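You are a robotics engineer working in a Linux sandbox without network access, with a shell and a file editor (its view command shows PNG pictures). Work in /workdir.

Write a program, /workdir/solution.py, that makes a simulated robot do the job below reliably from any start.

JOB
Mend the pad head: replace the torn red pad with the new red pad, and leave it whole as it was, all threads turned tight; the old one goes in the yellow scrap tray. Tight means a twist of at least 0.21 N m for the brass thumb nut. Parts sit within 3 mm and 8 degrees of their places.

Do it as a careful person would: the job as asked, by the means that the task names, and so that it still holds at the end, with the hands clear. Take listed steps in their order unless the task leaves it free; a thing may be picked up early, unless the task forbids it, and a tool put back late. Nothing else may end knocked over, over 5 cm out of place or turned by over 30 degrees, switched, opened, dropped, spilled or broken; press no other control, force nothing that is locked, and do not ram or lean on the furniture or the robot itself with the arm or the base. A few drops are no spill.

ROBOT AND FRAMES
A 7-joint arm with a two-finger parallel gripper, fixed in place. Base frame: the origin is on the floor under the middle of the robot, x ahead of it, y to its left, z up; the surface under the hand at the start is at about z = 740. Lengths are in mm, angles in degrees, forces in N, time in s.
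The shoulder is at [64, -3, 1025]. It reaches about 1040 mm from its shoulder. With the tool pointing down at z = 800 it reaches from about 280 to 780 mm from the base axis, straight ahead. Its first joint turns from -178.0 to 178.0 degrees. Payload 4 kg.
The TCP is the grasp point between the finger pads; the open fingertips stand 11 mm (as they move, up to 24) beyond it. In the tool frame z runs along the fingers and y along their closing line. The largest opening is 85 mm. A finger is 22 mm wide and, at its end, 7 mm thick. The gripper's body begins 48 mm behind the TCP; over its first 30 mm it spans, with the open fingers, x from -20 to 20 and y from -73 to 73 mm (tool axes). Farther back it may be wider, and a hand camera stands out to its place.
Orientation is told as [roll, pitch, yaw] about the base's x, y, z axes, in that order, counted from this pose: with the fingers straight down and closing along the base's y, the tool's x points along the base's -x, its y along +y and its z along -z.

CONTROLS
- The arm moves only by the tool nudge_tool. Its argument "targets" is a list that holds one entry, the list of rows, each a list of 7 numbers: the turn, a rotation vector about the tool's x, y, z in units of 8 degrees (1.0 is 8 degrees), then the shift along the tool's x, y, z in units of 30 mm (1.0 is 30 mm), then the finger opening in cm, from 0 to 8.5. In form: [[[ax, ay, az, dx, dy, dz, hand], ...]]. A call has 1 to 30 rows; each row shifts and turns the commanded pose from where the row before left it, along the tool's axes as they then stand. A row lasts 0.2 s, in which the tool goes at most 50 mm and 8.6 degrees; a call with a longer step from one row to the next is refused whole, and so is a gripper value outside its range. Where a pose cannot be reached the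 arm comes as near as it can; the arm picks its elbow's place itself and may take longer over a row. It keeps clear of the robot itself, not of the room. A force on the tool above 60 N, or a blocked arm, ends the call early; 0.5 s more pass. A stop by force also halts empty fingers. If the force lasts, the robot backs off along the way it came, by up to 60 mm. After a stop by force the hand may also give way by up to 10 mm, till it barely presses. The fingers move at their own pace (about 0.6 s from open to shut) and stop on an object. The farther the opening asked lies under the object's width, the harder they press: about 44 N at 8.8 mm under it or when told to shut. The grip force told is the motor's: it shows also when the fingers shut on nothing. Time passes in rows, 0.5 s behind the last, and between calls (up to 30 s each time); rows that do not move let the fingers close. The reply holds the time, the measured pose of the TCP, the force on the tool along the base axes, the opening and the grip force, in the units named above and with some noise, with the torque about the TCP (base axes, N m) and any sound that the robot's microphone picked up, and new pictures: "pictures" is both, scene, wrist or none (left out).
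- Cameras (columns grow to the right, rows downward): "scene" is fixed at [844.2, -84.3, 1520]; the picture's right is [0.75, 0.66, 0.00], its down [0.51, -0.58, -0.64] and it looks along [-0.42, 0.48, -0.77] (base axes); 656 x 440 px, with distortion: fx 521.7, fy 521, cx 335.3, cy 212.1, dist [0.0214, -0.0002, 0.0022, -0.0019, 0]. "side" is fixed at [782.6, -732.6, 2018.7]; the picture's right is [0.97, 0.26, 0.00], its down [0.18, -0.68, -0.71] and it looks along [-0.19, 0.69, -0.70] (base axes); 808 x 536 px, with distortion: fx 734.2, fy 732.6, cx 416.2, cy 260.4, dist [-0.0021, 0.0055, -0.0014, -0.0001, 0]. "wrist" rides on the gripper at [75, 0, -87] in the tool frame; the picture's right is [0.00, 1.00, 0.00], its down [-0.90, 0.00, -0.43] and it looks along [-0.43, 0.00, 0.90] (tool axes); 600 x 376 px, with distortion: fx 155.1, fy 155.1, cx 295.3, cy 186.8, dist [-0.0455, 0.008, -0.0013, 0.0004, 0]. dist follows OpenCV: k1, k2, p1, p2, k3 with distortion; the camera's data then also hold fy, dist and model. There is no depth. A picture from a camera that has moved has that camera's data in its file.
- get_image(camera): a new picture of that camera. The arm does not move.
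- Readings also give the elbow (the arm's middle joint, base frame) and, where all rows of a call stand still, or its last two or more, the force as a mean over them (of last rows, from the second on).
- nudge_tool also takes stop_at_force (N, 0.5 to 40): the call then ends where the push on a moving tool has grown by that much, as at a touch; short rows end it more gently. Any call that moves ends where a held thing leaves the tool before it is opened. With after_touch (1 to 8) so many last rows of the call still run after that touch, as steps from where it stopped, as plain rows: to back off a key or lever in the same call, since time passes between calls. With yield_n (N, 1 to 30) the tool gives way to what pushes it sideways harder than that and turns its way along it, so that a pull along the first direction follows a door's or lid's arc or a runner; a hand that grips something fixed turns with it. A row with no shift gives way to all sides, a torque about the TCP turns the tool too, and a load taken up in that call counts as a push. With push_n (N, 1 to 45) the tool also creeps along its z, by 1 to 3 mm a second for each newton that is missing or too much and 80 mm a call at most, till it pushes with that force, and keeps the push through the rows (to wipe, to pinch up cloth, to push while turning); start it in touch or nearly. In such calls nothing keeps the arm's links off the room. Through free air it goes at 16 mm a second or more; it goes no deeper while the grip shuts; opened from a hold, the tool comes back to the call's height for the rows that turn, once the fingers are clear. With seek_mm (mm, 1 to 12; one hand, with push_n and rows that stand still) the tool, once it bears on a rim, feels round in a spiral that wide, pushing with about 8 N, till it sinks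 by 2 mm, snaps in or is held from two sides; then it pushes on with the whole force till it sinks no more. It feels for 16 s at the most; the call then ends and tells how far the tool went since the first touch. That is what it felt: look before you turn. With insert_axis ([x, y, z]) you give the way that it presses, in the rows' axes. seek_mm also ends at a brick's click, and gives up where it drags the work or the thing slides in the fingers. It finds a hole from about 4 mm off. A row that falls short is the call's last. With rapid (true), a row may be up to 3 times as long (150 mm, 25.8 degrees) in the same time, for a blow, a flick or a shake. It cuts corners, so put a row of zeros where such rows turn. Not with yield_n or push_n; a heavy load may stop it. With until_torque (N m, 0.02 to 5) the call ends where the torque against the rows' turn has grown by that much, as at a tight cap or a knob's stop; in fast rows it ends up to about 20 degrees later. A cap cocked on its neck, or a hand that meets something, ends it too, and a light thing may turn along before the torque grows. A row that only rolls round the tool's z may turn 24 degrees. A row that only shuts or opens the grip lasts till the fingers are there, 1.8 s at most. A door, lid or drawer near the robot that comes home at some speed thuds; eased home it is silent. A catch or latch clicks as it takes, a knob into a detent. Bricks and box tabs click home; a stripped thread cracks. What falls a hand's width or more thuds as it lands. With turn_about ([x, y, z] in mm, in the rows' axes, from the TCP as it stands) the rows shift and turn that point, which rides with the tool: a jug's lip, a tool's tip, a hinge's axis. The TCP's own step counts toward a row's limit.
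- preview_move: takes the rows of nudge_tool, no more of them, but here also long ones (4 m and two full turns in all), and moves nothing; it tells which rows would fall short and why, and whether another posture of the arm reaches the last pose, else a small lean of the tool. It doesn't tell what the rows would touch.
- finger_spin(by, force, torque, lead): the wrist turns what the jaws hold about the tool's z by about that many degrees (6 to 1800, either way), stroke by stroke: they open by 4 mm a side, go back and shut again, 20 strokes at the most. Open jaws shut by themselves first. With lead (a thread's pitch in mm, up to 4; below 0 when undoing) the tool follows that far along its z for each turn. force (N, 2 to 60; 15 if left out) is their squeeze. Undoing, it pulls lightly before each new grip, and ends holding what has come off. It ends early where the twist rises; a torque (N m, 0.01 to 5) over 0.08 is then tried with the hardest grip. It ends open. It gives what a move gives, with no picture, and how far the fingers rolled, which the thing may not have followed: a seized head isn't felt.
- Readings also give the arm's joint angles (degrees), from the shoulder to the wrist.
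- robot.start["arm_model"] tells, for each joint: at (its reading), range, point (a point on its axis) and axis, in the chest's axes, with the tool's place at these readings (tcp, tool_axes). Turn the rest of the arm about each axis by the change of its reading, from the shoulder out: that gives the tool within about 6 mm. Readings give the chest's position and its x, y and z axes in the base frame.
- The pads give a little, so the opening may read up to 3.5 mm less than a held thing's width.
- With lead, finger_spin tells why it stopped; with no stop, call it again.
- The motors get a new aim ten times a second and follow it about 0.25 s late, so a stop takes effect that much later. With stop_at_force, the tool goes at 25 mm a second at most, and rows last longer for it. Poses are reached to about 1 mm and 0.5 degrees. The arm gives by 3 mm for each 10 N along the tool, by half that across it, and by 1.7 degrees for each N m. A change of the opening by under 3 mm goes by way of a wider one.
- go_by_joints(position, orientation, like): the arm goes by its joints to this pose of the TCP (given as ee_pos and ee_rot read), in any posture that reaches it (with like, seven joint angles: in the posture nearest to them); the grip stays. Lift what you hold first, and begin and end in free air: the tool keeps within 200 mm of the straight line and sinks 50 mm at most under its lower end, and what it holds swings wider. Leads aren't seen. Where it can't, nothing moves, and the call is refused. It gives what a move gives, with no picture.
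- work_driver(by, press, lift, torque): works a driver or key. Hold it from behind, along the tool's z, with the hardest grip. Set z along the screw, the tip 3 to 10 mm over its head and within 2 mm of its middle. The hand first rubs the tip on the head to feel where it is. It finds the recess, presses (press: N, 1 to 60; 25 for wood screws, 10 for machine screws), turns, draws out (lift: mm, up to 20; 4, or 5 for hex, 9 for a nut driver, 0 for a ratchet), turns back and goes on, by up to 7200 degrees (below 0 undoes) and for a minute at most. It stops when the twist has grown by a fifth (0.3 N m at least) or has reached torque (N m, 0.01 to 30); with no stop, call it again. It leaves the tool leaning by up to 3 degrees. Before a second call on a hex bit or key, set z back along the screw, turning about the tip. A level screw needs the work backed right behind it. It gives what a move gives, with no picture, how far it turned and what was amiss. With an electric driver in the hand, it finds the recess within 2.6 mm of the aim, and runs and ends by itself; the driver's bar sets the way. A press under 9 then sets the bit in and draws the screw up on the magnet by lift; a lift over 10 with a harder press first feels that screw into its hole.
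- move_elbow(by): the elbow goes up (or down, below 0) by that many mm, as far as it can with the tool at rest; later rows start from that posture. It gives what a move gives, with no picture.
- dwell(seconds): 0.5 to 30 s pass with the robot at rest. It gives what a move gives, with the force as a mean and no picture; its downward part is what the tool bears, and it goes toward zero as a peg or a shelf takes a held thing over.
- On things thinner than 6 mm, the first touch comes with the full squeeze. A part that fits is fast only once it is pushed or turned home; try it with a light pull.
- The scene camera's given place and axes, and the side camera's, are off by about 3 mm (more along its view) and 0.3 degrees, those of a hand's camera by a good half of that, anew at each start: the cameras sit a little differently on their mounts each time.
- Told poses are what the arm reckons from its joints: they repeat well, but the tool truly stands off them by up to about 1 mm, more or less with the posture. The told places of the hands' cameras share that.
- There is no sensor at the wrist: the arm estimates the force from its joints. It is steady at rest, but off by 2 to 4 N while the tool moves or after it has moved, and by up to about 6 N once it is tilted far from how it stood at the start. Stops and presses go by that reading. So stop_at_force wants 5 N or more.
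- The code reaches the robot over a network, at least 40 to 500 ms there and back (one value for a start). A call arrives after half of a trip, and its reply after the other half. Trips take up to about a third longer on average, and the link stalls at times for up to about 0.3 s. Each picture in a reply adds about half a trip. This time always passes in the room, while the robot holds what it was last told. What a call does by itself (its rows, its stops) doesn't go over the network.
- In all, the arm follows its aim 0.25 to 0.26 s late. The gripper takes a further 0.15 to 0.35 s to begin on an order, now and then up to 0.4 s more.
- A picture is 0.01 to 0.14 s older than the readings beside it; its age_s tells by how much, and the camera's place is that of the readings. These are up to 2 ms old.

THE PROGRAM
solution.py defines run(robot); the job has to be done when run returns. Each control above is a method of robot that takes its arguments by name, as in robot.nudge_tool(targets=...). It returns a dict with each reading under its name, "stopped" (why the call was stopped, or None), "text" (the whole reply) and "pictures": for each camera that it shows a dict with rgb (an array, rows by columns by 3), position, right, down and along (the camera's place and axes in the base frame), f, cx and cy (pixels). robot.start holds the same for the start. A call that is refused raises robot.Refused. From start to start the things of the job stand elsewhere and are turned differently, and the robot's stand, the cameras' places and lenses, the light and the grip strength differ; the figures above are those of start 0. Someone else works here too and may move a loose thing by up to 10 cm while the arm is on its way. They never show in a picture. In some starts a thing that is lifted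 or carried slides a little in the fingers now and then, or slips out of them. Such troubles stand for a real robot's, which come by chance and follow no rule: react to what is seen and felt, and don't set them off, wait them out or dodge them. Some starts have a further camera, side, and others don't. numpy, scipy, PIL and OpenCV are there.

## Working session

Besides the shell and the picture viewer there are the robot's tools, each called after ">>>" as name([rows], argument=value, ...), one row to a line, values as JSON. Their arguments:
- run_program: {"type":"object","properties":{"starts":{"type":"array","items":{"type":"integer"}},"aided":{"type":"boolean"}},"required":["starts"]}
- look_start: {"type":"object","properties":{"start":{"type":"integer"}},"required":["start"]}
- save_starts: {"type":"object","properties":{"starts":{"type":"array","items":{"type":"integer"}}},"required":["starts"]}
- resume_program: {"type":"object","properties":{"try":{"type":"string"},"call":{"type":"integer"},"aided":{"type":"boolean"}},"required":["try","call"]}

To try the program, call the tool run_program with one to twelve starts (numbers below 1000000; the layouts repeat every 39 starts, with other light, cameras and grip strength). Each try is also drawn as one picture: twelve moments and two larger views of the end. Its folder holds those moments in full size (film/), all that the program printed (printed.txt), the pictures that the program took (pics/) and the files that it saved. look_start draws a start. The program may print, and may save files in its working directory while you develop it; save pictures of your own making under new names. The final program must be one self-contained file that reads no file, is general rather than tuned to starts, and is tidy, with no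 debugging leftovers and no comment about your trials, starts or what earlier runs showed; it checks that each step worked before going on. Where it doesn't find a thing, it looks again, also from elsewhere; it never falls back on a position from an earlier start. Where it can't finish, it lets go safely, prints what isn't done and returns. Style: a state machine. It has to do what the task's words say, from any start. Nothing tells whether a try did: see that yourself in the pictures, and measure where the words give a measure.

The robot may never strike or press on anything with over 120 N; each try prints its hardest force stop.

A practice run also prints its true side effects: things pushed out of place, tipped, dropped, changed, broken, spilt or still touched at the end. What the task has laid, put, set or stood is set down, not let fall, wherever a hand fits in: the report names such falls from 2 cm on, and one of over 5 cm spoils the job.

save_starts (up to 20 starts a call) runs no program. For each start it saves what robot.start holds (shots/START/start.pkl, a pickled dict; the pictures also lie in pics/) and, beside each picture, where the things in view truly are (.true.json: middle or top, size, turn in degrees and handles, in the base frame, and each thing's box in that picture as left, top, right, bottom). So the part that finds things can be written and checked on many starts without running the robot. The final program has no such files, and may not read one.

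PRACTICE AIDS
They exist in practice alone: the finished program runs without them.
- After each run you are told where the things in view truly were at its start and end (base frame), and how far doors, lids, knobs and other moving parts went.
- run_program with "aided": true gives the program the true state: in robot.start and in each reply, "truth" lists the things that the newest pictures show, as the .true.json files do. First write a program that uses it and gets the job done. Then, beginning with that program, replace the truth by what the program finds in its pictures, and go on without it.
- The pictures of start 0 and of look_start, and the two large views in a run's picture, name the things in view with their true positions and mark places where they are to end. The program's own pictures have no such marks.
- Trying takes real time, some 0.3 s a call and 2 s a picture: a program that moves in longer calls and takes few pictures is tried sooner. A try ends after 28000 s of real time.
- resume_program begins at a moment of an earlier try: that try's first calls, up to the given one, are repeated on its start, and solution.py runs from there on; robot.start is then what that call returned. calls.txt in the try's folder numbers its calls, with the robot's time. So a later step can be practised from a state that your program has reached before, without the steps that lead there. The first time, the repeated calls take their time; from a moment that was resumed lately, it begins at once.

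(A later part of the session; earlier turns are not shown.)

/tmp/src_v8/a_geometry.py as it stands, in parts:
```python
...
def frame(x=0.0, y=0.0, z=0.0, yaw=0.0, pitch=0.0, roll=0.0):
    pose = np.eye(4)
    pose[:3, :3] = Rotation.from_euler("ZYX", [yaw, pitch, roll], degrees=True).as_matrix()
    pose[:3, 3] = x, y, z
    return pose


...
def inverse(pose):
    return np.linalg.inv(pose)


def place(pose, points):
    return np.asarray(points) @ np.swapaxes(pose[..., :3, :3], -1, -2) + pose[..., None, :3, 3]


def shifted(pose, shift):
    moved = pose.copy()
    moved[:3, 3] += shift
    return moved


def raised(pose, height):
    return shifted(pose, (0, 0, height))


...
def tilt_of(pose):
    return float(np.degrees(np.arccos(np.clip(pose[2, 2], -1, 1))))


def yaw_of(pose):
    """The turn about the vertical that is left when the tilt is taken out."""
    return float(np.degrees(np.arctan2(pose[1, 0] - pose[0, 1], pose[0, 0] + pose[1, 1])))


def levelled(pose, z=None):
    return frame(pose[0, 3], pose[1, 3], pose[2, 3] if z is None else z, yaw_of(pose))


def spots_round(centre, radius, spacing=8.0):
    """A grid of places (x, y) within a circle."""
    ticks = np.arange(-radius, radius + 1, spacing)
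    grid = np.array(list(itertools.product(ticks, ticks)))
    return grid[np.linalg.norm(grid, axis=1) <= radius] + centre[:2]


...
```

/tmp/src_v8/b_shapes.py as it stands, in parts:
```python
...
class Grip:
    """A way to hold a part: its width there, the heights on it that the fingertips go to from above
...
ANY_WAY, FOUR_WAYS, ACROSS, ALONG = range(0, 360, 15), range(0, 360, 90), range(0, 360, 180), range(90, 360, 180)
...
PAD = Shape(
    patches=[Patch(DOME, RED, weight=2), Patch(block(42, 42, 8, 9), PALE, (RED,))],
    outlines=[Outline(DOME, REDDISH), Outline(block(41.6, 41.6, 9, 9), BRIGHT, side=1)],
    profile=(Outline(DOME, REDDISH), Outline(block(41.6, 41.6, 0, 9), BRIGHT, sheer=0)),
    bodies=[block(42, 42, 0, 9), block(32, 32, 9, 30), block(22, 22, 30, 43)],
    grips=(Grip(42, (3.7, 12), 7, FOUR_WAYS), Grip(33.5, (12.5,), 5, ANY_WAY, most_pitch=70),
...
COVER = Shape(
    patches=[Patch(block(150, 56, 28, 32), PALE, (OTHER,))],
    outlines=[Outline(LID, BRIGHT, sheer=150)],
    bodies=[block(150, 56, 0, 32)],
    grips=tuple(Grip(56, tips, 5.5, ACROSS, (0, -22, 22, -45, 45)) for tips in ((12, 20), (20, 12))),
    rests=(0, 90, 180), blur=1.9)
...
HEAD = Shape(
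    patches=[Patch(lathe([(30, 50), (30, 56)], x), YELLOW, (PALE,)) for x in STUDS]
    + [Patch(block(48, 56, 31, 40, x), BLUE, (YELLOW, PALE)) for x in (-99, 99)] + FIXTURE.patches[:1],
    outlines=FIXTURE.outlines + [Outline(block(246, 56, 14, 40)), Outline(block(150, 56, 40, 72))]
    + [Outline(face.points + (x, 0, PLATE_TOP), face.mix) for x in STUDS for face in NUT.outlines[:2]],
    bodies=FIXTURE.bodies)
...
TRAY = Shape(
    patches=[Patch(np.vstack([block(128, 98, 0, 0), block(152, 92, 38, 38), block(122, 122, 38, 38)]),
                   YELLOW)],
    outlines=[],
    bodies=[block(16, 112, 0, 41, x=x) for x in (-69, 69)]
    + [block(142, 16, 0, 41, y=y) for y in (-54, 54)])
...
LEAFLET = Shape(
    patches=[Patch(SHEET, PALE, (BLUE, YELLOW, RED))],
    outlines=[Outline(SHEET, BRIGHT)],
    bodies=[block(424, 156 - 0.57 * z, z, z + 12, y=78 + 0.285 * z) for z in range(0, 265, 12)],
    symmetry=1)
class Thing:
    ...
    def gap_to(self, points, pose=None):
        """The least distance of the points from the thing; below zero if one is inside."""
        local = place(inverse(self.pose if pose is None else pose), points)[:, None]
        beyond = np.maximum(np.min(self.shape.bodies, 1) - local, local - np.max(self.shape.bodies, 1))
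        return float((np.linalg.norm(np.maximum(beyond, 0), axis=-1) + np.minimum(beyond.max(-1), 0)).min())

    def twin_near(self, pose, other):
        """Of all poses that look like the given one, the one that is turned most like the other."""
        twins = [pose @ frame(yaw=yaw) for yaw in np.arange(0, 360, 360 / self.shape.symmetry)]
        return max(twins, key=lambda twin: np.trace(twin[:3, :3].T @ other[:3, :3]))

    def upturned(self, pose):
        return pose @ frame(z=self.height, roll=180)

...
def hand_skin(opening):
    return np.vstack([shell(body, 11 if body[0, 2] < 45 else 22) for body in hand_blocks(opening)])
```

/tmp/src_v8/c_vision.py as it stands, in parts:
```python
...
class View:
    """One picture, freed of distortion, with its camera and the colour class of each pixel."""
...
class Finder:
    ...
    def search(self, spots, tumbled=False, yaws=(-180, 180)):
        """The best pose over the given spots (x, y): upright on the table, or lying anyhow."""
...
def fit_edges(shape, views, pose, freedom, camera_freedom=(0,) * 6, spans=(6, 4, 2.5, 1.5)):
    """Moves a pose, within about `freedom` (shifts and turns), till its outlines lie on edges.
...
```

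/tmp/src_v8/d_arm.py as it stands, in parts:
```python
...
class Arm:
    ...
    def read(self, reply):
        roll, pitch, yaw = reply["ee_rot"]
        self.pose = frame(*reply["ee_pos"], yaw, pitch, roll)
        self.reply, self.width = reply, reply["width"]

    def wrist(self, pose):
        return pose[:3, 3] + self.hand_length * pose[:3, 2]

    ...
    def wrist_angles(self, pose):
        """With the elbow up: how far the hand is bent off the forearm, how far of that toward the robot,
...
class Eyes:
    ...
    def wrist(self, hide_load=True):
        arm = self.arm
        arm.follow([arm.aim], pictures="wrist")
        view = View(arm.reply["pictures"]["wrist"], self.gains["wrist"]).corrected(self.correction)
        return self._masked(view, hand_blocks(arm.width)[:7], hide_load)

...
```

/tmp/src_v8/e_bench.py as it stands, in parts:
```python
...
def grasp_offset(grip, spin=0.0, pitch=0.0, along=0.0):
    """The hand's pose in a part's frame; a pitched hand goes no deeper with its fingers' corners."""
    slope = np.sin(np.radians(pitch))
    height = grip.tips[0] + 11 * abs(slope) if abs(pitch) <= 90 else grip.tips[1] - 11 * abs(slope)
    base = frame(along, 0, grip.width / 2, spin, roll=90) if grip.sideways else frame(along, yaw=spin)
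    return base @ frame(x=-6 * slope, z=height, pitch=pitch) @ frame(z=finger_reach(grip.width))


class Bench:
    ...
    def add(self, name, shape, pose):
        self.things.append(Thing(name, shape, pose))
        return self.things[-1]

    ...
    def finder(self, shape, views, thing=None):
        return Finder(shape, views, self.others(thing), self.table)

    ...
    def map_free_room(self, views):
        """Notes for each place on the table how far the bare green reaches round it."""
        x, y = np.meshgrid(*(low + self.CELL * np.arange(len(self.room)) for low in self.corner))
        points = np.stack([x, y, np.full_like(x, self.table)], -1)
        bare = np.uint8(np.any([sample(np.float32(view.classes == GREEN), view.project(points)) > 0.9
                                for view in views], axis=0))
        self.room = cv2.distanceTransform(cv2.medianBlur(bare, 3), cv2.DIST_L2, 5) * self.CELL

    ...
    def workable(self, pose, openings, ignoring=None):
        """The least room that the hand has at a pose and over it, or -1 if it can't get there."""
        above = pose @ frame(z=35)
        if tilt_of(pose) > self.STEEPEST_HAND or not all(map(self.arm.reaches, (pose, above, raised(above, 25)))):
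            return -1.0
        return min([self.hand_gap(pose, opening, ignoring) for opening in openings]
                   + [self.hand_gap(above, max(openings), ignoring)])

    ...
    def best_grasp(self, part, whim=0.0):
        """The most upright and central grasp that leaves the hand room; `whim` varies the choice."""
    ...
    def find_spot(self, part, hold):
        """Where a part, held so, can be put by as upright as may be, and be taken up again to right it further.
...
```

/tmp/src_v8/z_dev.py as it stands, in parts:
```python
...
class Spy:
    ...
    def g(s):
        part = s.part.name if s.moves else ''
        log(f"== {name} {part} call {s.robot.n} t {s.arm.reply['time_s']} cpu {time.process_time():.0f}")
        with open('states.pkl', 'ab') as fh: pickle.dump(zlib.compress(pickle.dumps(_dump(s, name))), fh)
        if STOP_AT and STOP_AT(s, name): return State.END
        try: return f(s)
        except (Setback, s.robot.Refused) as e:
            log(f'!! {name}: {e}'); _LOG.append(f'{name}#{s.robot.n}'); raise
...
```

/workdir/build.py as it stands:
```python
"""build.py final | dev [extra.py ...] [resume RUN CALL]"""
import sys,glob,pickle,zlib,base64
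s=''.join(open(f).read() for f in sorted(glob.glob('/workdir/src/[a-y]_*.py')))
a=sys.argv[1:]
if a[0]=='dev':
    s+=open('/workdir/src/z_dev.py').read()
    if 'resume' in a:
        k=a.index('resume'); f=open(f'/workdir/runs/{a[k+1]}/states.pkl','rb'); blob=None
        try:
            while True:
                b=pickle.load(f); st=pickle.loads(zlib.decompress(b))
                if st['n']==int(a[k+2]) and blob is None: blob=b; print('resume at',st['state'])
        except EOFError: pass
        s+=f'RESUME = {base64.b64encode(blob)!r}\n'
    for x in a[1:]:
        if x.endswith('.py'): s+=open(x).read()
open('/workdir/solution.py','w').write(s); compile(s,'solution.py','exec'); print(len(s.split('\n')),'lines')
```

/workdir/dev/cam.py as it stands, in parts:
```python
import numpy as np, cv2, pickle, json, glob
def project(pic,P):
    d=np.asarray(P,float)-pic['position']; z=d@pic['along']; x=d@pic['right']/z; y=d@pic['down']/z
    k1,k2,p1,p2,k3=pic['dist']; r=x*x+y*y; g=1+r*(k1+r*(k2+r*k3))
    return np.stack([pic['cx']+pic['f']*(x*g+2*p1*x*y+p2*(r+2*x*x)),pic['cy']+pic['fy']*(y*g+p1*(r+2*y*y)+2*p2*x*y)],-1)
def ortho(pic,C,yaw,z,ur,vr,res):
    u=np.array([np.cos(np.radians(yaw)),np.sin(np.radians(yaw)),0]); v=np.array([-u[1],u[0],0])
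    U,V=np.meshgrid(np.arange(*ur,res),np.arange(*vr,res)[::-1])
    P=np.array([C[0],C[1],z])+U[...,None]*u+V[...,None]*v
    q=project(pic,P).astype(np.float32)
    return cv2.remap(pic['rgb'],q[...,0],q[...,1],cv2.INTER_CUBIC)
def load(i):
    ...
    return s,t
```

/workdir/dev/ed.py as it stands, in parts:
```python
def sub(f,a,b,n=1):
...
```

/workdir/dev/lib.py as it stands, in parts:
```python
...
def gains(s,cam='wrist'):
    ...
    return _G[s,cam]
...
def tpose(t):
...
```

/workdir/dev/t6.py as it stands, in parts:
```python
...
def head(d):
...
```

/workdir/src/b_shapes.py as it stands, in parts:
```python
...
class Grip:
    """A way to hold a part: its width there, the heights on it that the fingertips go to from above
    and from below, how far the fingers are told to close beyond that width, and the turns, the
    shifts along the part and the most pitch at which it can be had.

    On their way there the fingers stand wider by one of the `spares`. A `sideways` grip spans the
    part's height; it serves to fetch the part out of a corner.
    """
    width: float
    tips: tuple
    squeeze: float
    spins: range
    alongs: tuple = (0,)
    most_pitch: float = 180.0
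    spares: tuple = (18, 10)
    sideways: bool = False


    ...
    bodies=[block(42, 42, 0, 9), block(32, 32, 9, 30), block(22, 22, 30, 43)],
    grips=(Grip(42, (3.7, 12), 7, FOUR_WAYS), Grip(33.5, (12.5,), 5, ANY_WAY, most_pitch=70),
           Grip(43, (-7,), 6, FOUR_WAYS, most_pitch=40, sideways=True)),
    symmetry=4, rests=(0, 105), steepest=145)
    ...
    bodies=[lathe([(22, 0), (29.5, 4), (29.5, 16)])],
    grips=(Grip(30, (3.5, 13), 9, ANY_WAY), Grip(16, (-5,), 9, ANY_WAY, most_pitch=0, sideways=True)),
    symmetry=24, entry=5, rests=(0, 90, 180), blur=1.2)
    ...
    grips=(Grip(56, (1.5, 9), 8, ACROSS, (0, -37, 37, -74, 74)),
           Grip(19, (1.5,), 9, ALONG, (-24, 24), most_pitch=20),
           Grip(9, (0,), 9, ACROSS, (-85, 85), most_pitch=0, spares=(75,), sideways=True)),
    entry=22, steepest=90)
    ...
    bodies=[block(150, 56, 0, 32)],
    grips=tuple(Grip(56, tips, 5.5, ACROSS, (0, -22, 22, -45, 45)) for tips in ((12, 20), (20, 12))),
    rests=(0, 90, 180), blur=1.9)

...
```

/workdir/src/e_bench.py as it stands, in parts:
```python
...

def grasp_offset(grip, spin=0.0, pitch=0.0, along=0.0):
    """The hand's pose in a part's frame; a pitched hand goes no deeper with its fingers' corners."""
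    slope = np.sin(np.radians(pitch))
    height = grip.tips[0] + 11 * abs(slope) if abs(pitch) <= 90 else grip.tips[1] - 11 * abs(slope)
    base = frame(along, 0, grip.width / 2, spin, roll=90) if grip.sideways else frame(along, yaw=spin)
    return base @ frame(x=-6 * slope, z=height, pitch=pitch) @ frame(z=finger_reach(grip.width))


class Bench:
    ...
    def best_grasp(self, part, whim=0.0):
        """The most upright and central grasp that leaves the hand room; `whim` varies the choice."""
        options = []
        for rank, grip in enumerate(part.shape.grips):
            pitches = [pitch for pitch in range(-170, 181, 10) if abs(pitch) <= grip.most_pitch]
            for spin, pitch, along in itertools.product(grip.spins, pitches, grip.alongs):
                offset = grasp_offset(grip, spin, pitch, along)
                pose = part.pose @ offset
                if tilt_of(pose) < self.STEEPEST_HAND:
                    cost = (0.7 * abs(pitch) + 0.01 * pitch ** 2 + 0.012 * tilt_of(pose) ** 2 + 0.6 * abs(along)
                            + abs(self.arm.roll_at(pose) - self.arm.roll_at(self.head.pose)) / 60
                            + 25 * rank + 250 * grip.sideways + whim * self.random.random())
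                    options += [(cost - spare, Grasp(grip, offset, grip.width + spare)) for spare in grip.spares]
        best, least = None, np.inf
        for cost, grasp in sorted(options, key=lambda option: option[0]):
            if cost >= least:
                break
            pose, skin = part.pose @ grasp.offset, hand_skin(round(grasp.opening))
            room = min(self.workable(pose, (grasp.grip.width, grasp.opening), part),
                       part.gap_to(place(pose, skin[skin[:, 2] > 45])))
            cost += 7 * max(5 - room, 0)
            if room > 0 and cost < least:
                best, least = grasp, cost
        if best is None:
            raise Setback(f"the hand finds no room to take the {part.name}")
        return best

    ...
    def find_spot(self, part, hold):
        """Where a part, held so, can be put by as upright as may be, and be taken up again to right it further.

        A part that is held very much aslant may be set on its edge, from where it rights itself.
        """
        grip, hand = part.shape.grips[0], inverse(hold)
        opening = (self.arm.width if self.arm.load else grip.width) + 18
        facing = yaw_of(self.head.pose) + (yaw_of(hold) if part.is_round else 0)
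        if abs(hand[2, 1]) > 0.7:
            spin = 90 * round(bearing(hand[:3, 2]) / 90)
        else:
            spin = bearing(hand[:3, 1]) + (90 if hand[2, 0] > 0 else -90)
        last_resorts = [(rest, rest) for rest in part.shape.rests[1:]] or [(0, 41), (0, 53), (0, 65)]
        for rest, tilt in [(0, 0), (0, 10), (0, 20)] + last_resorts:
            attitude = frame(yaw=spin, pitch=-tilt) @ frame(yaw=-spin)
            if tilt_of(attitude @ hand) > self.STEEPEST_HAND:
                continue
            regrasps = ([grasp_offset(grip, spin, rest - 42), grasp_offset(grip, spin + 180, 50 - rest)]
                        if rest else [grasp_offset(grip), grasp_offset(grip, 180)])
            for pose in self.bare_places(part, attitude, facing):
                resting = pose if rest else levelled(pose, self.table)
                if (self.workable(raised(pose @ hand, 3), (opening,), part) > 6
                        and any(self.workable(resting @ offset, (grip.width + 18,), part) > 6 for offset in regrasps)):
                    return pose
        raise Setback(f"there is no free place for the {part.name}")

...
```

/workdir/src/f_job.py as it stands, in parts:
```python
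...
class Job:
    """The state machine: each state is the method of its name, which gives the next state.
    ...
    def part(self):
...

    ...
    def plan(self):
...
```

View /workdir/runs/025_start146/film.png

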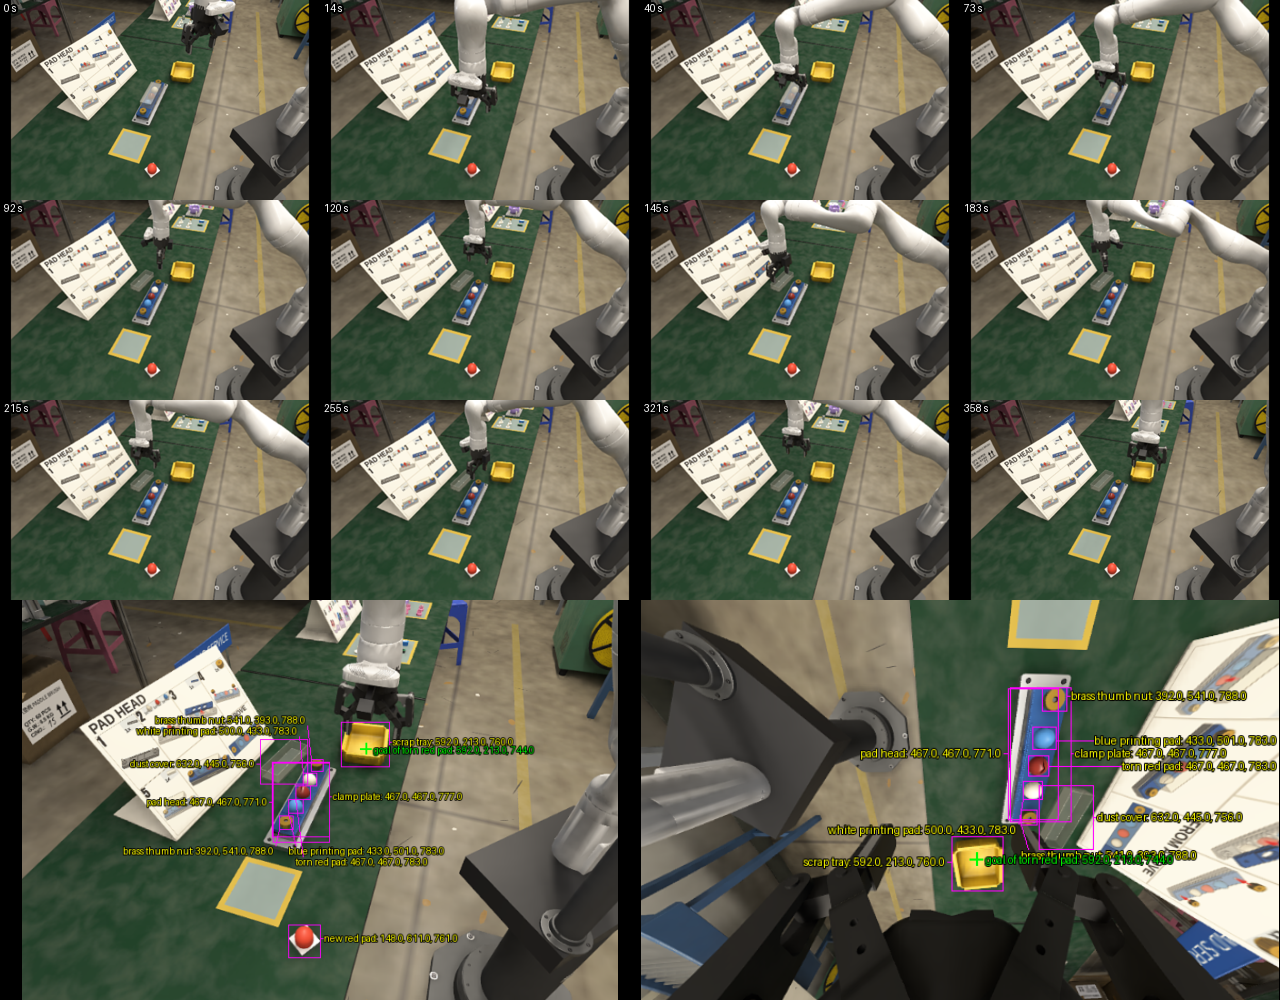

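```bash
cd /workdir; sed -n 25,60p runs/025_start146/calls.txt | tr '\n' ';'; ls runs/025_start146/pics/*.png | xargs -n1 basename | head -40 | tr '\n' ' '
```

```text
25 54.9 s nudge_tool;26 57.2 s nudge_tool;27 58.0 s nudge_tool;28 60.7 s nudge_tool;29 61.5 s nudge_tool;30 72.9 s nudge_tool;31 73.7 s nudge_tool;32 74.6 s nudge_tool;33 76.4 s nudge_tool;34 77.2 s nudge_tool;35 78.2 s nudge_tool;36 79.8 s nudge_tool;37 81.6 s nudge_tool;38 82.4 s nudge_tool;39 86.0 s nudge_tool;40 87.4 s nudge_tool;41 88.1 s nudge_tool;42 92.2 s nudge_tool;43 93.0 s nudge_tool;44 97.0 s nudge_tool;45 97.8 s nudge_tool;46 100.3 s nudge_tool;47 101.1 s nudge_tool;48 103.6 s nudge_tool;49 104.4 s nudge_tool;50 112.1 s nudge_tool;51 112.9 s nudge_tool;52 117.0 s nudge_tool;53 117.8 s nudge_tool;54 119.8 s nudge_tool;55 120.6 s nudge_tool;56 122.9 s nudge_tool;57 123.7 s nudge_tool;58 128.6 s nudge_tool;59 129.4 s nudge_tool;60 136.2 s nudge_tool;000_scene.png 000_side.png 000_wrist.png 001_wrist.png 002_scene.png 003_side.png 006_wrist.png 008_wrist.png 012_wrist.png 014_wrist.png 023_wrist.png 026_wrist.png 030_wrist.png 032_wrist.png 035_wrist.png 037_wrist.png 048_wrist.png 055_wrist.png 057_wrist.png 060_wrist.png 063_wrist.png 066_wrist.png 068_wrist.png 071_wrist.png 073_wrist.png 080_wrist.png 082_wrist.png 085_wrist.png 087_wrist.png 092_wrist.png 094_wrist.png 097_wrist.png 099_wrist.png 105_wrist.png 108_wrist.png 110_wrist.png 113_wrist.png 117_wrist.png 120_wrist.png 122_wrist.png xargs: basename: terminated by signal 13
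```

```bash
cd /workdir && cat dev/plan_test.py; echo ------; cat dev/regrip_test.py; echo -----; cat dev/pins.py | head -30; echo ----; cat dev/drop.py
```

```text
exec(open('/workdir/dev/lib.py').read())
class R: pass
for i in map(int,sys.argv[1:]) if sys.argv[1:] else range(39):
    r=R(); r.start,T=load(i); r.Refused=KeyError; j=Job(r); a,b=j.arm,j.bench; t0=time.time()
    notes=[]; tops={}
    def go(goal,opening=None,tag=''):
        a.opening=opening or a.opening
        way=b.route(goal)
        far=max(np.linalg.norm(a.wrist(p)-a.shoulder) for p in way)
        if far>a.links.sum()-9: notes.append(f'{tag}:far{far:.0f}')
        g=min(b.gap(place(p,hand_skin(round(a.opening)))) for p in way[1::2])
        if g<3: notes.append(f'{tag}:gap{g:.0f}')
        if a.load: tops[tag]=(round(max((p@a.hold)[2,3] for p in way)-740),len(way))
        a.aim=a.pose=goal; a.reply=dict(a.reply); a.reply['joint angles']=[0]*6+[a.roll_at(goal)]
    def look(t,*offs,height=112,tag='look'):
        for o in offs:
            v=b.viewpoint(t,height,*o); d=distance(v,frame(*t[:2],740+height,yaw_of(b.head.pose)+(o[2] if len(o)>2 else 0))@frame(*o[:2]))
            if d>45: notes.append(f'{tag}{o}:{d:.0f}')
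            go(v,85,tag)
    b.head=b.add('h',HEAD,levelled(tpose(T['clamp plate']),740)); c=b.head.pose[:3,3]
    look(c,(-220,-100),(130,-100),height=230,tag='sv'); notes.clear()
    V=[View(p,j.eyes.gains[n]) for n,p in r.start['pictures'].items()]
    tr=T.get('scrap tray') or T.get('yellow scrap tray')
    j.tray=b.add('t',TRAY,tpose(tr) if tr else b.finder(TRAY,V).search(spots_round(c,500)))
    if 'new red pad' not in T: print(i,'truth lacks'); continue
    if 'leaflet' in T: b.add('l',LEAFLET,tpose(T['leaflet'])@frame(y=-93))
    j.new_pad=b.add('new pad',PAD,tpose(T['new red pad']))
    b.map_free_room([View(p,j.eyes.gains[n]) for n,p in r.start['pictures'].items()])
    look(c,(130,0),(-85,0),tag='m'); look(c,(0,0),(0,-75),(0,75,180),(-85,0,180),(0,0,180),(130,0,180),height=98,tag='m')
    try:
        j.plan(); j.new_pad.seat=j.torn_pad.seat=j.torn_pad.pose=j.pads[1].seat; j.pads[1].pose=b.head.pose@frame(-48,0,22)
        for part,dest in j.moves:
            tag=part.name.split()[-1][:3]+dest.name[0]
            if part is j.new_pad: look(part.pose[:3,3],(10,0,-80),(115,0),(60,-70),(0,0),height=105,tag='np')
            g=b.best_grasp(part); p=part.pose@g.offset
            if tilt_of(p)>1 or abs(g.offset[0,3])>1: notes.append(f'{tag}:tilt{tilt_of(p):.0f}')
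            go(p@part.standoff(p),g.opening,tag)
            a.load,a.hold,a.opening=part,inverse(g.offset),g.grip.width-5; a.aim=raised(p,part.shape.entry+14); a.width=g.grip.width
            to={'PARK':lambda:b.find_spot(part,a.hold),'SCRAP':lambda:b.find_tray_place(j.tray,part,a.hold),'FIT':lambda:part.seat}[dest.name]()
            if tilt_of(to)>1: notes.append(f'{tag}:lean{tilt_of(to):.0f}')
            if dest.name=='FIT' and part.shape.symmetry>2: a.hold=inverse(a.aim)@part.twin_near(a.aim@a.hold,a.aim)
            go(raised(to@inverse(a.hold),44),None,tag); part.pose=to; a.load=None
            if dest.name=='PARK': part.spot=to
    except Setback as e: notes.append(str(e))
    print(i,[n for n in notes if not n.startswith(('np(','m('))],f'{time.time()-t0:.0f}s',end='; ',flush=True)
------
exec(open('/workdir/dev/pins.py').read())
def go(c,pose):
    b,p=c.bench,c.part; p.pose=pose; a=b.arm; out=[]; p.pose=p.stood_up() if p.shape is PLATE else pose
    try:
        for k in range(5):
            t=time.time(); a.load=None; g=b.best_grasp(p); a.load,a.hold,a.width=p,inverse(g.offset),g.grip.width
            hand=p.pose@g.offset
            if p.is_round: p.pose=p.twin_near(p.pose,hand); a.hold=inverse(hand)@p.pose
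            out.append(f'w{g.grip.width}/{g.opening} hold{tilt_of(a.hold):.0f} hand{tilt_of(hand):.0f} room{b.workable(hand,(g.grip.width,g.opening),p):.1f}')
            if tilt_of(a.hold)<25: break
            s=b.find_spot(p,a.hold); out.append(f'-> {tilt_of(s):.0f}/{tilt_of(s@inverse(a.hold)):.0f} {time.time()-t:.0f}s;'); p.spot=s; p.pose=s if tilt_of(s)>80 else levelled(s,b.table)
    except Setback as e: out.append(str(e))
    print(c.tag,' '.join(out))
for s,n in ((3,191),(5,312),(5,345),(10,344),(20,310)):
    c=case(f'/workdir/runs/019_start{s}/pin{n:04d}.pkl',False); go(c,c.pose)
for v,y in ((-58,0),(58,180),(-58,15)):
    c=case(f'/workdir/runs/019_start10/pin0344.pkl',False); c.part=[t for t in c.bench.things if t.shape is NUT][0]; go(c,c.bench.head.pose@frame(20,v,15,y,90)@frame(yaw=37))
-----
exec(open('/workdir/dev/lib.py').read())
import zlib
SH=dict(PAD=PAD,NUT=NUT,PLATE=PLATE,COVER=COVER,HEAD=HEAD,TRAY=TRAY,LEAFLET=LEAFLET,FIXTURE=FIXTURE)
NAMES={'thumb nut':'brass thumb nut','torn pad':'torn red pad','new pad':'new red pad','clamp plate':'clamp plate','dust cover':'dust cover'}
class R: pass
def case(f,views=True):
    d=pickle.loads(zlib.decompress(open(f,'rb').read())); s=d['state']; i=int(f.split('start')[1].split('/')[0])
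    r=R(); r.start=load(i%39)[0]; r.Refused=KeyError; j=Job(r); b=j.bench
    j.arm.reply=dict(j.arm.reply); j.arm.reply['joint angles']=[0]*6+[90]
    for t in s['things']:
        th=b.add(t['name'],SH[t['shape'][1]],t['pose']); th.seat,th.spot=t['seat'],t['spot']
    b.table,b.room,b.head=s['bench']['table'],s['bench']['room'],b.things[0]; j.tray=b.things[1]; b.head.shape=FIXTURE
    part=b.things[s['job']['moves'][1][0][1][0][1]]; j.moves=[(part,State[s['job']['moves'][1][0][1][1][1]])]
    V=[]
    for p in d['views'] if views else []:
        v=View(p['picture'],p['gains']); v.camera=p['camera']; v.hidden=p['hidden']; v.classes[v.hidden>0]=UNSEEN; V.append(v)
    T=[t for t in d['truth'] if t['name']==NAMES[part.name]]
    if part.shape is NUT:
        o=[t for t in b.things if t.shape is NUT and t is not part][0]; T=[t for t in T if np.linalg.norm(o.pose[:2,3]-t['centre'][:2])>12]
    c=R(); c.job,c.bench,c.part,c.views,c.near,c.truth,c.pose,c.support=j,b,part,V,d['near'],T[0] if T else None,d['pose'],d['support']
    c.tag=f.split('runs/')[1].replace('_start','/').replace('/pin','#')[:-4]
    return c
def err(c,pose):
    if not c.truth: return 999,0
    return np.linalg.norm(place(pose,[(0,0,c.part.height/2)])[0]-c.truth['centre']),tilt_of(pose)-c.truth['tilt']
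def uvz(c): return place(inverse(c.bench.head.pose),[c.truth['centre']])[0].round().astype(int).tolist() if c.truth else None
def files(pat):
    out=[];last=None
    for f in sorted(glob.glob(f'/workdir/runs/{pat}/pin*.pkl')):
        c=case(f,False); k=(c.tag.split('#')[0],c.part.name,str(c.truth and c.truth['centre']),round(np.linalg.norm((c.near-c.pose)[:2,3])/90))
----
# dev only: let parts go at random while they are carried (once a move at most)
_follow = Arm.follow
_RNG = []; _JOB = []
_ji = Job.__init__
def _job_init(s, robot): _ji(s, robot); _JOB.append(s)
Job.__init__ = _job_init
def _dropping(s, poses, **k):
    if not _RNG: _RNG.append(np.random.default_rng(int(abs(s.pose[0, 3]) * 10) + DROP_SEED))
    r = _RNG[0]
    if s.load and len(poses) > 8 and not k and _JOB[0].tries == 0 and r.random() < DROP_P:
        n = r.integers(1, len(poses) - 2)
        _follow(s, poses[:n]); lost, s.load = s.load, None; keep = s.opening; s.opening = s.width + 16
        _follow(s, poses[n:n + 4]); s.opening = keep; lost.pose = s.pose @ s.hold
        raise Setback(f"the {lost.name} was DROPPED")
    return _follow(s, poses, **k)
Arm.follow = _dropping
DROP_P, DROP_SEED = 0.4, 7
```

View /workdir/runs/025_start146/pics/060_wrist.png

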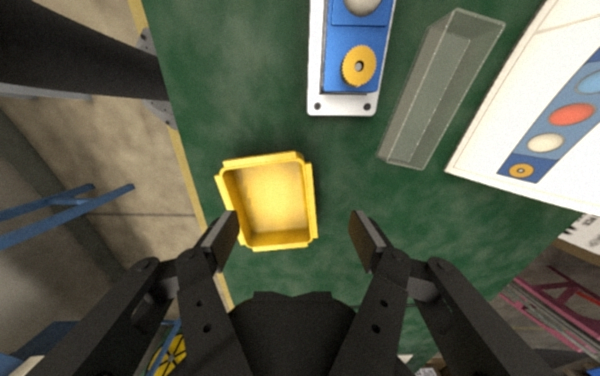

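```bash
cd /workdir && export OMP_NUM_THREADS=1 && cat dev/lib.py && nproc && cat > dev/scene.py <<'E'
exec(open('/workdir/dev/lib.py').read())
class R: pass
def scene(i):
    r=R(); r.start,T=load(i); r.Refused=KeyError; j=Job(r); a,b=j.arm,j.bench
    a.reply=dict(a.reply); a.reply['joint angles']=[0]*6+[90]
    b.head=b.add('h',HEAD,levelled(tpose(T['clamp plate']),740)); c=b.head.pose[:3,3]
    V=[View(p,j.eyes.gains[n]) for n,p in r.start['pictures'].items()]
    tr=T.get('scrap tray') or T.get('yellow scrap tray')
    j.tray=b.add('t',TRAY,tpose(tr) if tr else b.finder(TRAY,V).search(spots_round(c,500)))
    if 'leaflet' in T: b.add('l',LEAFLET,tpose(T['leaflet'])@frame(y=-93))
    else:
        p=b.finder(LEAFLET,V).search(spots_round(c,550),yaws=(-105,15)); b.add('l',LEAFLET,fit_edges(LEAFLET,V,p,(15,15,0,0,0,4),spans=(16,12,8,5,3))[0])
    j.new_pad=b.add('new pad',PAD,tpose(T['new red pad']))
    b.map_free_room(V); j.plan()
    j.new_pad.seat=j.torn_pad.seat=j.torn_pad.pose=j.pads[1].seat; j.pads[1].pose=b.head.pose@frame(-48,0,22)
    return j
E
cat > /tmp/t.py <<'E'
exec(open('/workdir/dev/scene.py').read())
j=scene(146%39); a,b=j.arm,j.bench; c=j.cover
print('shoulder',a.shoulder,a.links,a.hand_length,'spot',c.spot[:3,3].round(),'leaflet',b.things[2].pose[:3,3].round(),yaw_of(b.things[2].pose))
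c.pose=c.upturned(frame(632,445,740,-56))
for grip in COVER.grips[:1]:
  for spin in (0,180):
    for pitch in (180,160,-160,140,-140):
      for along in (0,45,-45):
        p=c.pose@grasp_offset(grip,spin,pitch,along); ab=raised(p@frame(z=35),25)
        print(spin,pitch,along,'reach',[round(np.linalg.norm(a.wrist(q)-a.shoulder)-a.links.sum()) for q in (p,ab)],np.round(a.wrist_angles(p)),'gaps',{t.name[:2]:round(t.gap_to(place(p,hand_skin(66)))) for t in b.things[:3]})
E
python3 /tmp/t.py
```

```text
import sys,glob,time,pickle,json
sys.path.insert(0,'/workdir/dev')
from cam import load
for _f in sorted(glob.glob('/workdir/src/[a-y]_*.py')): exec(compile(open(_f).read(),_f,'exec'))
np.set_printoptions(precision=2,suppress=True,linewidth=200)
_G={}
def gains(s,cam='wrist'):
    if (s,cam) not in _G: _G[s,cam]=white_balance(load(s)[0]['pictures'][cam]['rgb'])
    return _G[s,cam]
def pv(run,name,cam='wrist'):
    p=pickle.load(open(f'/workdir/runs/{run}/{name}.pkl','rb')); v=View(p,gains(int(run.split('start')[1]),cam)); v.pic=p
    v.hand=np.eye(4); v.hand[:3,3]=p['tcp']; v.hand[:3,:3]=p['R'] if p['R'][2,2]>0 else p['R']@np.diag([-1,1,-1])
    v.truth={}
    for t in p['truth'] or []: v.truth.setdefault(t['name'],[]).append(t)
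    if cam=='wrist' and 'finger_blocks' in globals():
        for b in hand_blocks(p['width'])[:7]: v.hide(place(v.hand,b))
    return v
def tpose(t):
    if 'top' in t: return frame(t['top'][0],t['top'][1],740,t['yaw'])
    return frame(t['centre'][0],t['centre'][1],t['foot_top_z'][0],t['yaw'])
PAL=np.array([[0,110,0],[0,0,255],[0,220,255],[255,80,0],[230,230,230],[60,90,130],[0,0,0]],np.uint8)
def draw(v,items,k=1,classes=False,edges=True):
    im=PAL[v.classes] if classes else np.clip(v.rgb[...,::-1],0,255).astype(np.uint8)
    im=cv2.resize(im,None,fx=k,fy=k,interpolation=cv2.INTER_CUBIC).copy()
    for shape,pose in items:
        if edges and shape.outlines:
            pts,n,e,ok=match_edges(v,shape,pose,1.5)
            for q,o in zip((v.project(place(pose,pts))+.5)*k-.5,ok): cv2.circle(im,tuple(np.round(q*8).astype(int).tolist()),8,(255,0,255) if o else (255,255,0),-1,cv2.LINE_AA,3)
        else:
            for p in shape.patches:
                cv2.polylines(im,[cv2.convexHull(np.round(((v.project(place(pose,p.points))+.5)*k-.5)*8).astype(np.int32))],True,(255,0,255),1,cv2.LINE_AA,3)
    return im
def crop(im,c,r):
    c=np.round(c).astype(int); B=cv2.copyMakeBorder(im,2*r,2*r,2*r,2*r,0); c=np.clip(c,-r,np.array(im.shape[1::-1])+r); return B[c[1]+r:c[1]+3*r,c[0]+r:c[0]+3*r]
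def sheet(ims,cols,out='/workdir/pics/z.jpg'):
    h=max(i.shape[0] for i in ims); w=max(i.shape[1] for i in ims)
    ims=[cv2.copyMakeBorder(i,0,h-i.shape[0],0,w-i.shape[1],0) for i in ims]
    while len(ims)%cols: ims.append(ims[0]*0)
    cv2.imwrite(out,np.vstack([np.hstack(ims[k:k+cols]) for k in range(0,len(ims),cols)]))
1
shoulder [  59.8    0.  1024.9] [420.78 314.44] 309.5001453957655 spot [693. 297. 740.] leaflet [620. 598. 740.] -53.25888060358379
0 180 0 reach [-8, -1] [ 85.  85. -94.] gaps {'h': 12, 't': 92, 'l': 34}
0 180 45 reach [-10, -3] [ 84.  84. -90.] gaps {'h': 14, 't': 67, 'l': 36}
0 180 -45 reach [-4, 3] [ 88.  88. -97.] gaps {'h': 20, 't': 127, 'l': 32}
0 160 0 reach [-8, -2] [ 85.  69. -83.] gaps {'h': 12, 't': 76, 'l': 34}
0 160 45 reach [-3, 4] [ 90.  70. -81.] gaps {'h': 19, 't': 60, 'l': 36}
0 160 -45 reach [-11, -5] [ 83.  69. -86.] gaps {'h': 20, 't': 108, 'l': 32}
0 -160 0 reach [6, 15] [  97.   69. -101.] gaps {'h': 16, 't': 104, 'l': 32}
0 -160 45 reach [-2, 6] [ 92.  70. -99.] gaps {'h': 13, 't': 74, 'l': 34}
0 -160 -45 reach [17, 26] [  98.   69. -104.] gaps {'h': 23, 't': 142, 'l': 30}
0 140 0 reach [5, 11] [ 97.  50. -80.] gaps {'h': 12, 't': 63, 'l': 31}
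0 140 45 reach [16, 24] [ 99.  50. -77.] gaps {'h': 23, 't': 49, 'l': 32}
0 140 -45 reach [-3, 2] [ 90.  51. -79.] gaps {'h': 20, 't': 85, 'l': 29}
0 -140 0 reach [32, 41] [ 102.   50. -106.] gaps {'h': 15, 't': 110, 'l': 28}
0 -140 45 reach [18, 26] [ 100.   50. -103.] gaps {'h': 14, 't': 81, 'l': 30}
0 -140 -45 reach [49, 58] [ 104.   50. -108.] gaps {'h': 23, 't': 145, 'l': 27}
180 180 0 reach [-8, -1] [85. 85. 86.] gaps {'h': 12, 't': 92, 'l': 34}
180 180 45 reach [-10, -3] [84. 84. 90.] gaps {'h': 14, 't': 67, 'l': 36}
180 180 -45 reach [-4, 3] [88. 88. 83.] gaps {'h': 20, 't': 127, 'l': 32}
180 160 0 reach [6, 15] [97. 69. 79.] gaps {'h': 16, 't': 104, 'l': 32}
180 160 45 reach [-2, 6] [92. 70. 81.] gaps {'h': 13, 't': 74, 'l': 34}
180 160 -45 reach [17, 26] [98. 69. 76.] gaps {'h': 23, 't': 142, 'l': 30}
180 -160 0 reach [-8, -2] [85. 69. 97.] gaps {'h': 12, 't': 76, 'l': 34}
180 -160 45 reach [-3, 4] [90. 70. 99.] gaps {'h': 19, 't': 60, 'l': 36}
180 -160 -45 reach [-11, -5] [83. 69. 94.] gaps {'h': 20, 't': 108, 'l': 32}
180 140 0 reach [32, 41] [102.  50.  74.] gaps {'h': 15, 't': 110, 'l': 28}
180 140 45 reach [18, 26] [100.  50.  77.] gaps {'h': 14, 't': 81, 'l': 30}
180 140 -45 reach [49, 58] [104.  50.  72.] gaps {'h': 23, 't': 145, 'l': 27}
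180 -140 0 reach [5, 11] [ 97.  50. 100.] gaps {'h': 12, 't': 63, 'l': 31}
180 -140 45 reach [16, 24] [ 99.  50. 103.] gaps {'h': 23, 't': 49, 'l': 32}
180 -140 -45 reach [-3, 2] [ 90.  51. 101.] gaps {'h': 20, 't': 86, 'l': 29}
```

```bash
cd /workdir && export OMP_NUM_THREADS=1 && cat dev/ed.py && cat > /tmp/e.py <<'E'
exec(open('/workdir/dev/ed.py').read())
sub(B,'''    and from below, how far the fingers are told to close beyond that width, and the turns, the
    shifts along the part and the most pitch at which it can be had.

    On their way there the fingers stand wider by one of the `spares`. A `sideways` grip spans the
    part's height; it serves to fetch the part out of a corner.
''','''    and from below, how far the fingers are told to close beyond that width, and the turns, the
    shifts along the part and the pitches at which it can be had.

    On their way there the fingers stand wider by one of the `spares`. A hand that `leans` toward
    one finger reaches farther. A `sideways` grip spans the part's height.
''')
sub(B,'''    most_pitch: float = 180.0
''','''    pitches: tuple = range(-170, 181, 10)
    leans: tuple = (0,)
''')
sub(B,'most_pitch=70','pitches=range(-70, 71, 10)')
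sub(B,'most_pitch=40','pitches=range(-40, 41, 10)')
sub(B,'most_pitch=20','pitches=range(-20, 21, 10)')
sub(B,'ANY_WAY, most_pitch=0','ANY_WAY, pitches=(0,)')
sub(B,'(-85, 85), most_pitch=0','(-85, 85), pitches=(0,)')
sub(B,'''    grips=tuple(Grip(56, tips, 5.5, ACROSS, (0, -22, 22, -45, 45)) for tips in ((12, 20), (20, 12))),
''','''    grips=(*(Grip(56, tips, 5.5, ACROSS, (0, -22, 22, -45, 45)) for tips in ((12, 20), (20, 12))),
           Grip(59, (13, 19), 8.5, ACROSS, (0, -45, 45), pitches=(0, 180), leans=range(-16, 17, 4), spares=(14, 8)),
           Grip(33, (12,), 6.5, ACROSS, (0, -45, 45), pitches=(0,), leans=range(-16, 17, 4), sideways=True)),
''')
sub(E,'def grasp_offset(grip, spin=0.0, pitch=0.0, along=0.0):','def grasp_offset(grip, spin=0.0, pitch=0.0, along=0.0, lean=0.0):')
sub(E,'z=height, pitch=pitch) @','z=height, pitch=pitch, roll=lean) @')
sub(E,'''            pitches = [pitch for pitch in range(-170, 181, 10) if abs(pitch) <= grip.most_pitch]
            for spin, pitch, along in itertools.product(grip.spins, pitches, grip.alongs):
                offset = grasp_offset(grip, spin, pitch, along)
''','''            for spin, pitch, along, lean in itertools.product(grip.spins, grip.pitches, grip.alongs, grip.leans):
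                offset = grasp_offset(grip, spin, pitch, along, lean)
''')
sub(E,'+ 25 * rank + 250','+ 6 * abs(lean) + 25 * rank + 250')
sub(E,'''        if abs(hand[2, 1]) > 0.7:
            spin = 90''','''        sideways = abs(hand[2, 1]) > 0.7
        if sideways:
            spin = 90''')
sub(E,'''        last_resorts = [(rest, rest) for rest in part.shape.rests[1:]] or [(0, 41), (0, 53), (0, 65)]
''','''        rests = () if sideways and not part.is_round else part.shape.rests[1:]
        last_resorts = [(rest, rest) for rest in rests] or [(0, 41), (0, 53), (0, 65)]
''')
E
python3 /tmp/e.py && cat > dev/chain.py <<'E'
exec(open('/workdir/dev/scene.py').read())
def chain(j,p,pose,first=False):
    b,a=j.bench,j.arm; keep=p.pose,p.spot; p.pose=pose; out=[]; ok=True
    try:
        for k in range(5):
            a.load=None; g=b.best_grasp(p); a.load,a.hold,a.width=p,inverse(g.offset),g.grip.width
            hand=p.pose@g.offset
            if p.is_round: p.pose=p.twin_near(p.pose,hand); a.hold=inverse(hand)@p.pose
            out.append(f'w{g.grip.width}/{g.opening} hold{tilt_of(a.hold):.0f} hand{tilt_of(hand):.0f} room{b.workable(hand,(g.grip.width,g.opening),p):.0f}')
            if first or tilt_of(a.hold)<1: break
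            s=b.find_spot(p,a.hold); out.append(f'-> {tilt_of(s):.0f}/{tilt_of(s@inverse(a.hold)):.0f};'); p.spot=s; p.pose=s if tilt_of(s)>80 else levelled(s,b.table)
    except Setback as e: out.append(str(e)); ok=False
    a.load=None; p.pose,p.spot=keep
    return ok,' '.join(out)
def lay(p,x,y,yaw,pitch=0,roll=0,spin=0):
    q=frame(0,0,0,yaw,pitch,roll)@frame(yaw=spin); s=place(q,p.skin); m=place(q,[(0,0,p.height/2)])[0]
    return shifted(q,(x-m[0],y-m[1],740-s[:,2].min()))
E
cat > /tmp/t.py <<'E'
exec(open('/workdir/dev/chain.py').read())
j=scene(146%39); c=j.cover
for roll in (0,180,90,-90): t=time.time(); print(roll,chain(j,c,lay(c,632,445,-56,0,roll)),f'{time.time()-t:.0f}s')
for i in (143,138,145,137):
    j=scene(i%39); c=j.cover
    for u,v,y in ((0,95,0),(120,105,10)):
        x=place(j.bench.head.pose,[(u,v,0)])[0]
        for roll in (0,180,90,-90): print(i,u,v,roll,chain(j,c,lay(c,*x[:2],-45+y,0,roll),roll in (0,180))[1])
E
python3 /tmp/t.py
```

```text
def sub(f,a,b,n=1):
    s=open(f).read(); assert s.count(a)>=1,(f,a); open(f,'w').write(s.replace(a,b) if n==0 else s.replace(a,b,n))
def between(f,a,b,new):
    s=open(f).read(); i=s.index(a); j=s.index(b,i); open(f,'w').write(s[:i]+new+s[j:])
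A,B,C,D,E,F,Z=['/workdir/src/'+x for x in ('a_geometry.py','b_shapes.py','c_vision.py','d_arm.py','e_bench.py','f_job.py','z_dev.py')]
0 (True, 'w59/73 hold4 hand4 room8 -> 0/4; w56/74 hold0 hand0 room16') 0s
180 (True, 'w59/73 hold176 hand4 room8 -> 180/4; w56/74 hold130 hand50 room12 -> 90/40; w56/74 hold50 hand40 room46 -> 0/50; w56/74 hold0 hand0 room15') 5s
90 (True, 'w33/51 hold86 hand4 room33 -> 41/45; w56/74 hold0 hand0 room17') 1s
-90 (True, 'w33/51 hold94 hand4 room34 -> 65/29; w56/74 hold0 hand0 room11') 4s
143 0 95 0 w59/73 hold8 hand8 room2
143 0 95 180 w59/73 hold172 hand8 room2
143 0 95 90 w33/51 hold78 hand12 room18 -> 41/37; w56/74 hold0 hand0 room56
143 0 95 -90 w33/51 hold102 hand12 room19 -> 53/49; w56/74 hold0 hand0 room82
143 120 105 0 w59/67 hold12 hand12 room2
143 120 105 180 w59/67 hold168 hand12 room2
143 120 105 90 w33/51 hold78 hand12 room26 -> 41/37; w56/74 hold0 hand0 room56
143 120 105 -90 w33/51 hold102 hand12 room27 -> 53/49; w56/74 hold0 hand0 room82
138 0 95 0 w59/73 hold8 hand8 room2
138 0 95 180 w59/73 hold172 hand8 room2
138 0 95 90 w33/51 hold78 hand12 room18 -> 53/25; w56/74 hold0 hand0 room86
138 0 95 -90 w33/51 hold102 hand12 room19 there is no free place for the dust cover
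138 120 105 0 w59/67 hold12 hand12 room2
138 120 105 180 w59/67 hold168 hand12 room2
138 120 105 90 w33/51 hold74 hand16 room22 -> 53/21; w56/74 hold0 hand0 room82
138 120 105 -90 w33/51 hold106 hand16 room23 there is no free place for the dust cover
145 0 95 0 the hand finds no room to take the dust cover
145 0 95 180 the hand finds no room to take the dust cover
145 0 95 90 w33/51 hold78 hand12 room11 -> 53/25; w56/74 hold0 hand0 room28
145 0 95 -90 w33/51 hold102 hand12 room11 there is no free place for the dust cover
145 120 105 0 the hand finds no room to take the dust cover
145 120 105 180 the hand finds no room to take the dust cover
145 120 105 90 w33/51 hold78 hand12 room6 -> 53/25; w56/74 hold0 hand0 room46
145 120 105 -90 w33/51 hold102 hand12 room5 there is no free place for the dust cover
137 0 95 0 w59/73 hold8 hand8 room2
137 0 95 180 w59/73 hold172 hand8 room2
137 0 95 90 w33/51 hold78 hand12 room18 -> 41/37; w56/74 hold0 hand0 room153
137 0 95 -90 w33/51 hold102 hand12 room19 -> 53/49; w56/74 hold0 hand0 room153
137 120 105 0 w59/67 hold12 hand12 room2
137 120 105 180 w59/67 hold168 hand12 room2
137 120 105 90 w33/51 hold78 hand12 room26 -> 41/37; w56/74 hold0 hand0 room153
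137 120 105 -90 w33/51 hold102 hand12 room27 -> 53/49; w56/74 hold0 hand0 room153
```

```bash
cd /workdir && export OMP_NUM_THREADS=1 && cat > /tmp/e.py <<'E'
exec(open('/workdir/dev/ed.py').read())
sub(E,'or [(0, 41), (0, 53), (0, 65)]','or [(0, 41), (0, 53), (0, 65), (0, 90)]')
E
python3 /tmp/e.py && cat > /tmp/stop.py <<'E'
STOP_AT = lambda s, name: name == 'UNSCREW'
E
python3 build.py dev /tmp/stop.py
```

```text
1703 lines
```

>>> resume_program(try="025_start146", call=43, aided=true)

```text
start 146: the program ran to its end; ended at 311 s after 97 calls; force stops 0; side effects: none; picture: runs/026_start146/film.png
truly, at the start (base frame, mm): blue printing pad middle [433.0, 501.0, 783.0], turned -45.0 degrees; new red pad middle [148.0, 611.0, 761.0], turned 12.0 degrees; white printing pad middle [500.0, 433.0, 783.0], turned -45.0 degrees; clamp plate middle [467.0, 467.0, 777.0], turned -45.0 degrees; dust cover middle [467.0, 467.0, 796.0], turned -45.0 degrees; brass thumb nut middle [392.0, 541.0, 788.0], turned -45.0 degrees; brass thumb nut middle [541.0, 393.0, 788.0], turned -45.0 degrees; torn red pad middle [467.0, 467.0, 783.0], turned -45.0 degrees; yellow scrap tray top [592.0, 213.0, 744.0], turned -37.0 degrees; pad head middle [467.0, 467.0, 771.0], turned -45.0 degrees
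truly, at the end (base frame, mm): blue printing pad middle [433.0, 501.0, 783.0], turned -45.0 degrees; new red pad middle [148.0, 611.0, 761.0], turned 12.0 degrees; white printing pad middle [500.0, 433.0, 783.0], turned -45.0 degrees; clamp plate middle [467.0, 467.0, 777.0], turned -45.0 degrees; dust cover middle [712.0, 279.0, 756.0], turned 135.0 degrees; brass thumb nut middle [392.0, 541.0, 788.0], turned -45.0 degrees; brass thumb nut middle [541.0, 393.0, 788.0], turned -45.0 degrees; torn red pad middle [467.0, 467.0, 783.0], turned -45.0 degrees; yellow scrap tray top [592.0, 213.0, 744.0], turned -37.0 degrees; scrap tray middle [592.0, 213.0, 760.0], turned -37.0 degrees; pad head middle [467.0, 467.0, 771.0], turned -45.0 degrees; leaflet middle [695.0, 658.0, 873.0], turned -53.0 degrees
Stopped, because the fingers didn't close on the dust cover. Not done: thumb nut not taken off; thumb nut not taken off; clamp plate not taken off; torn pad not put in the tray; new pad not fitted; clamp plate not fitted; thumb nut not fitted; thumb nut not fitted; dust cover not fitted
PICK#34
```

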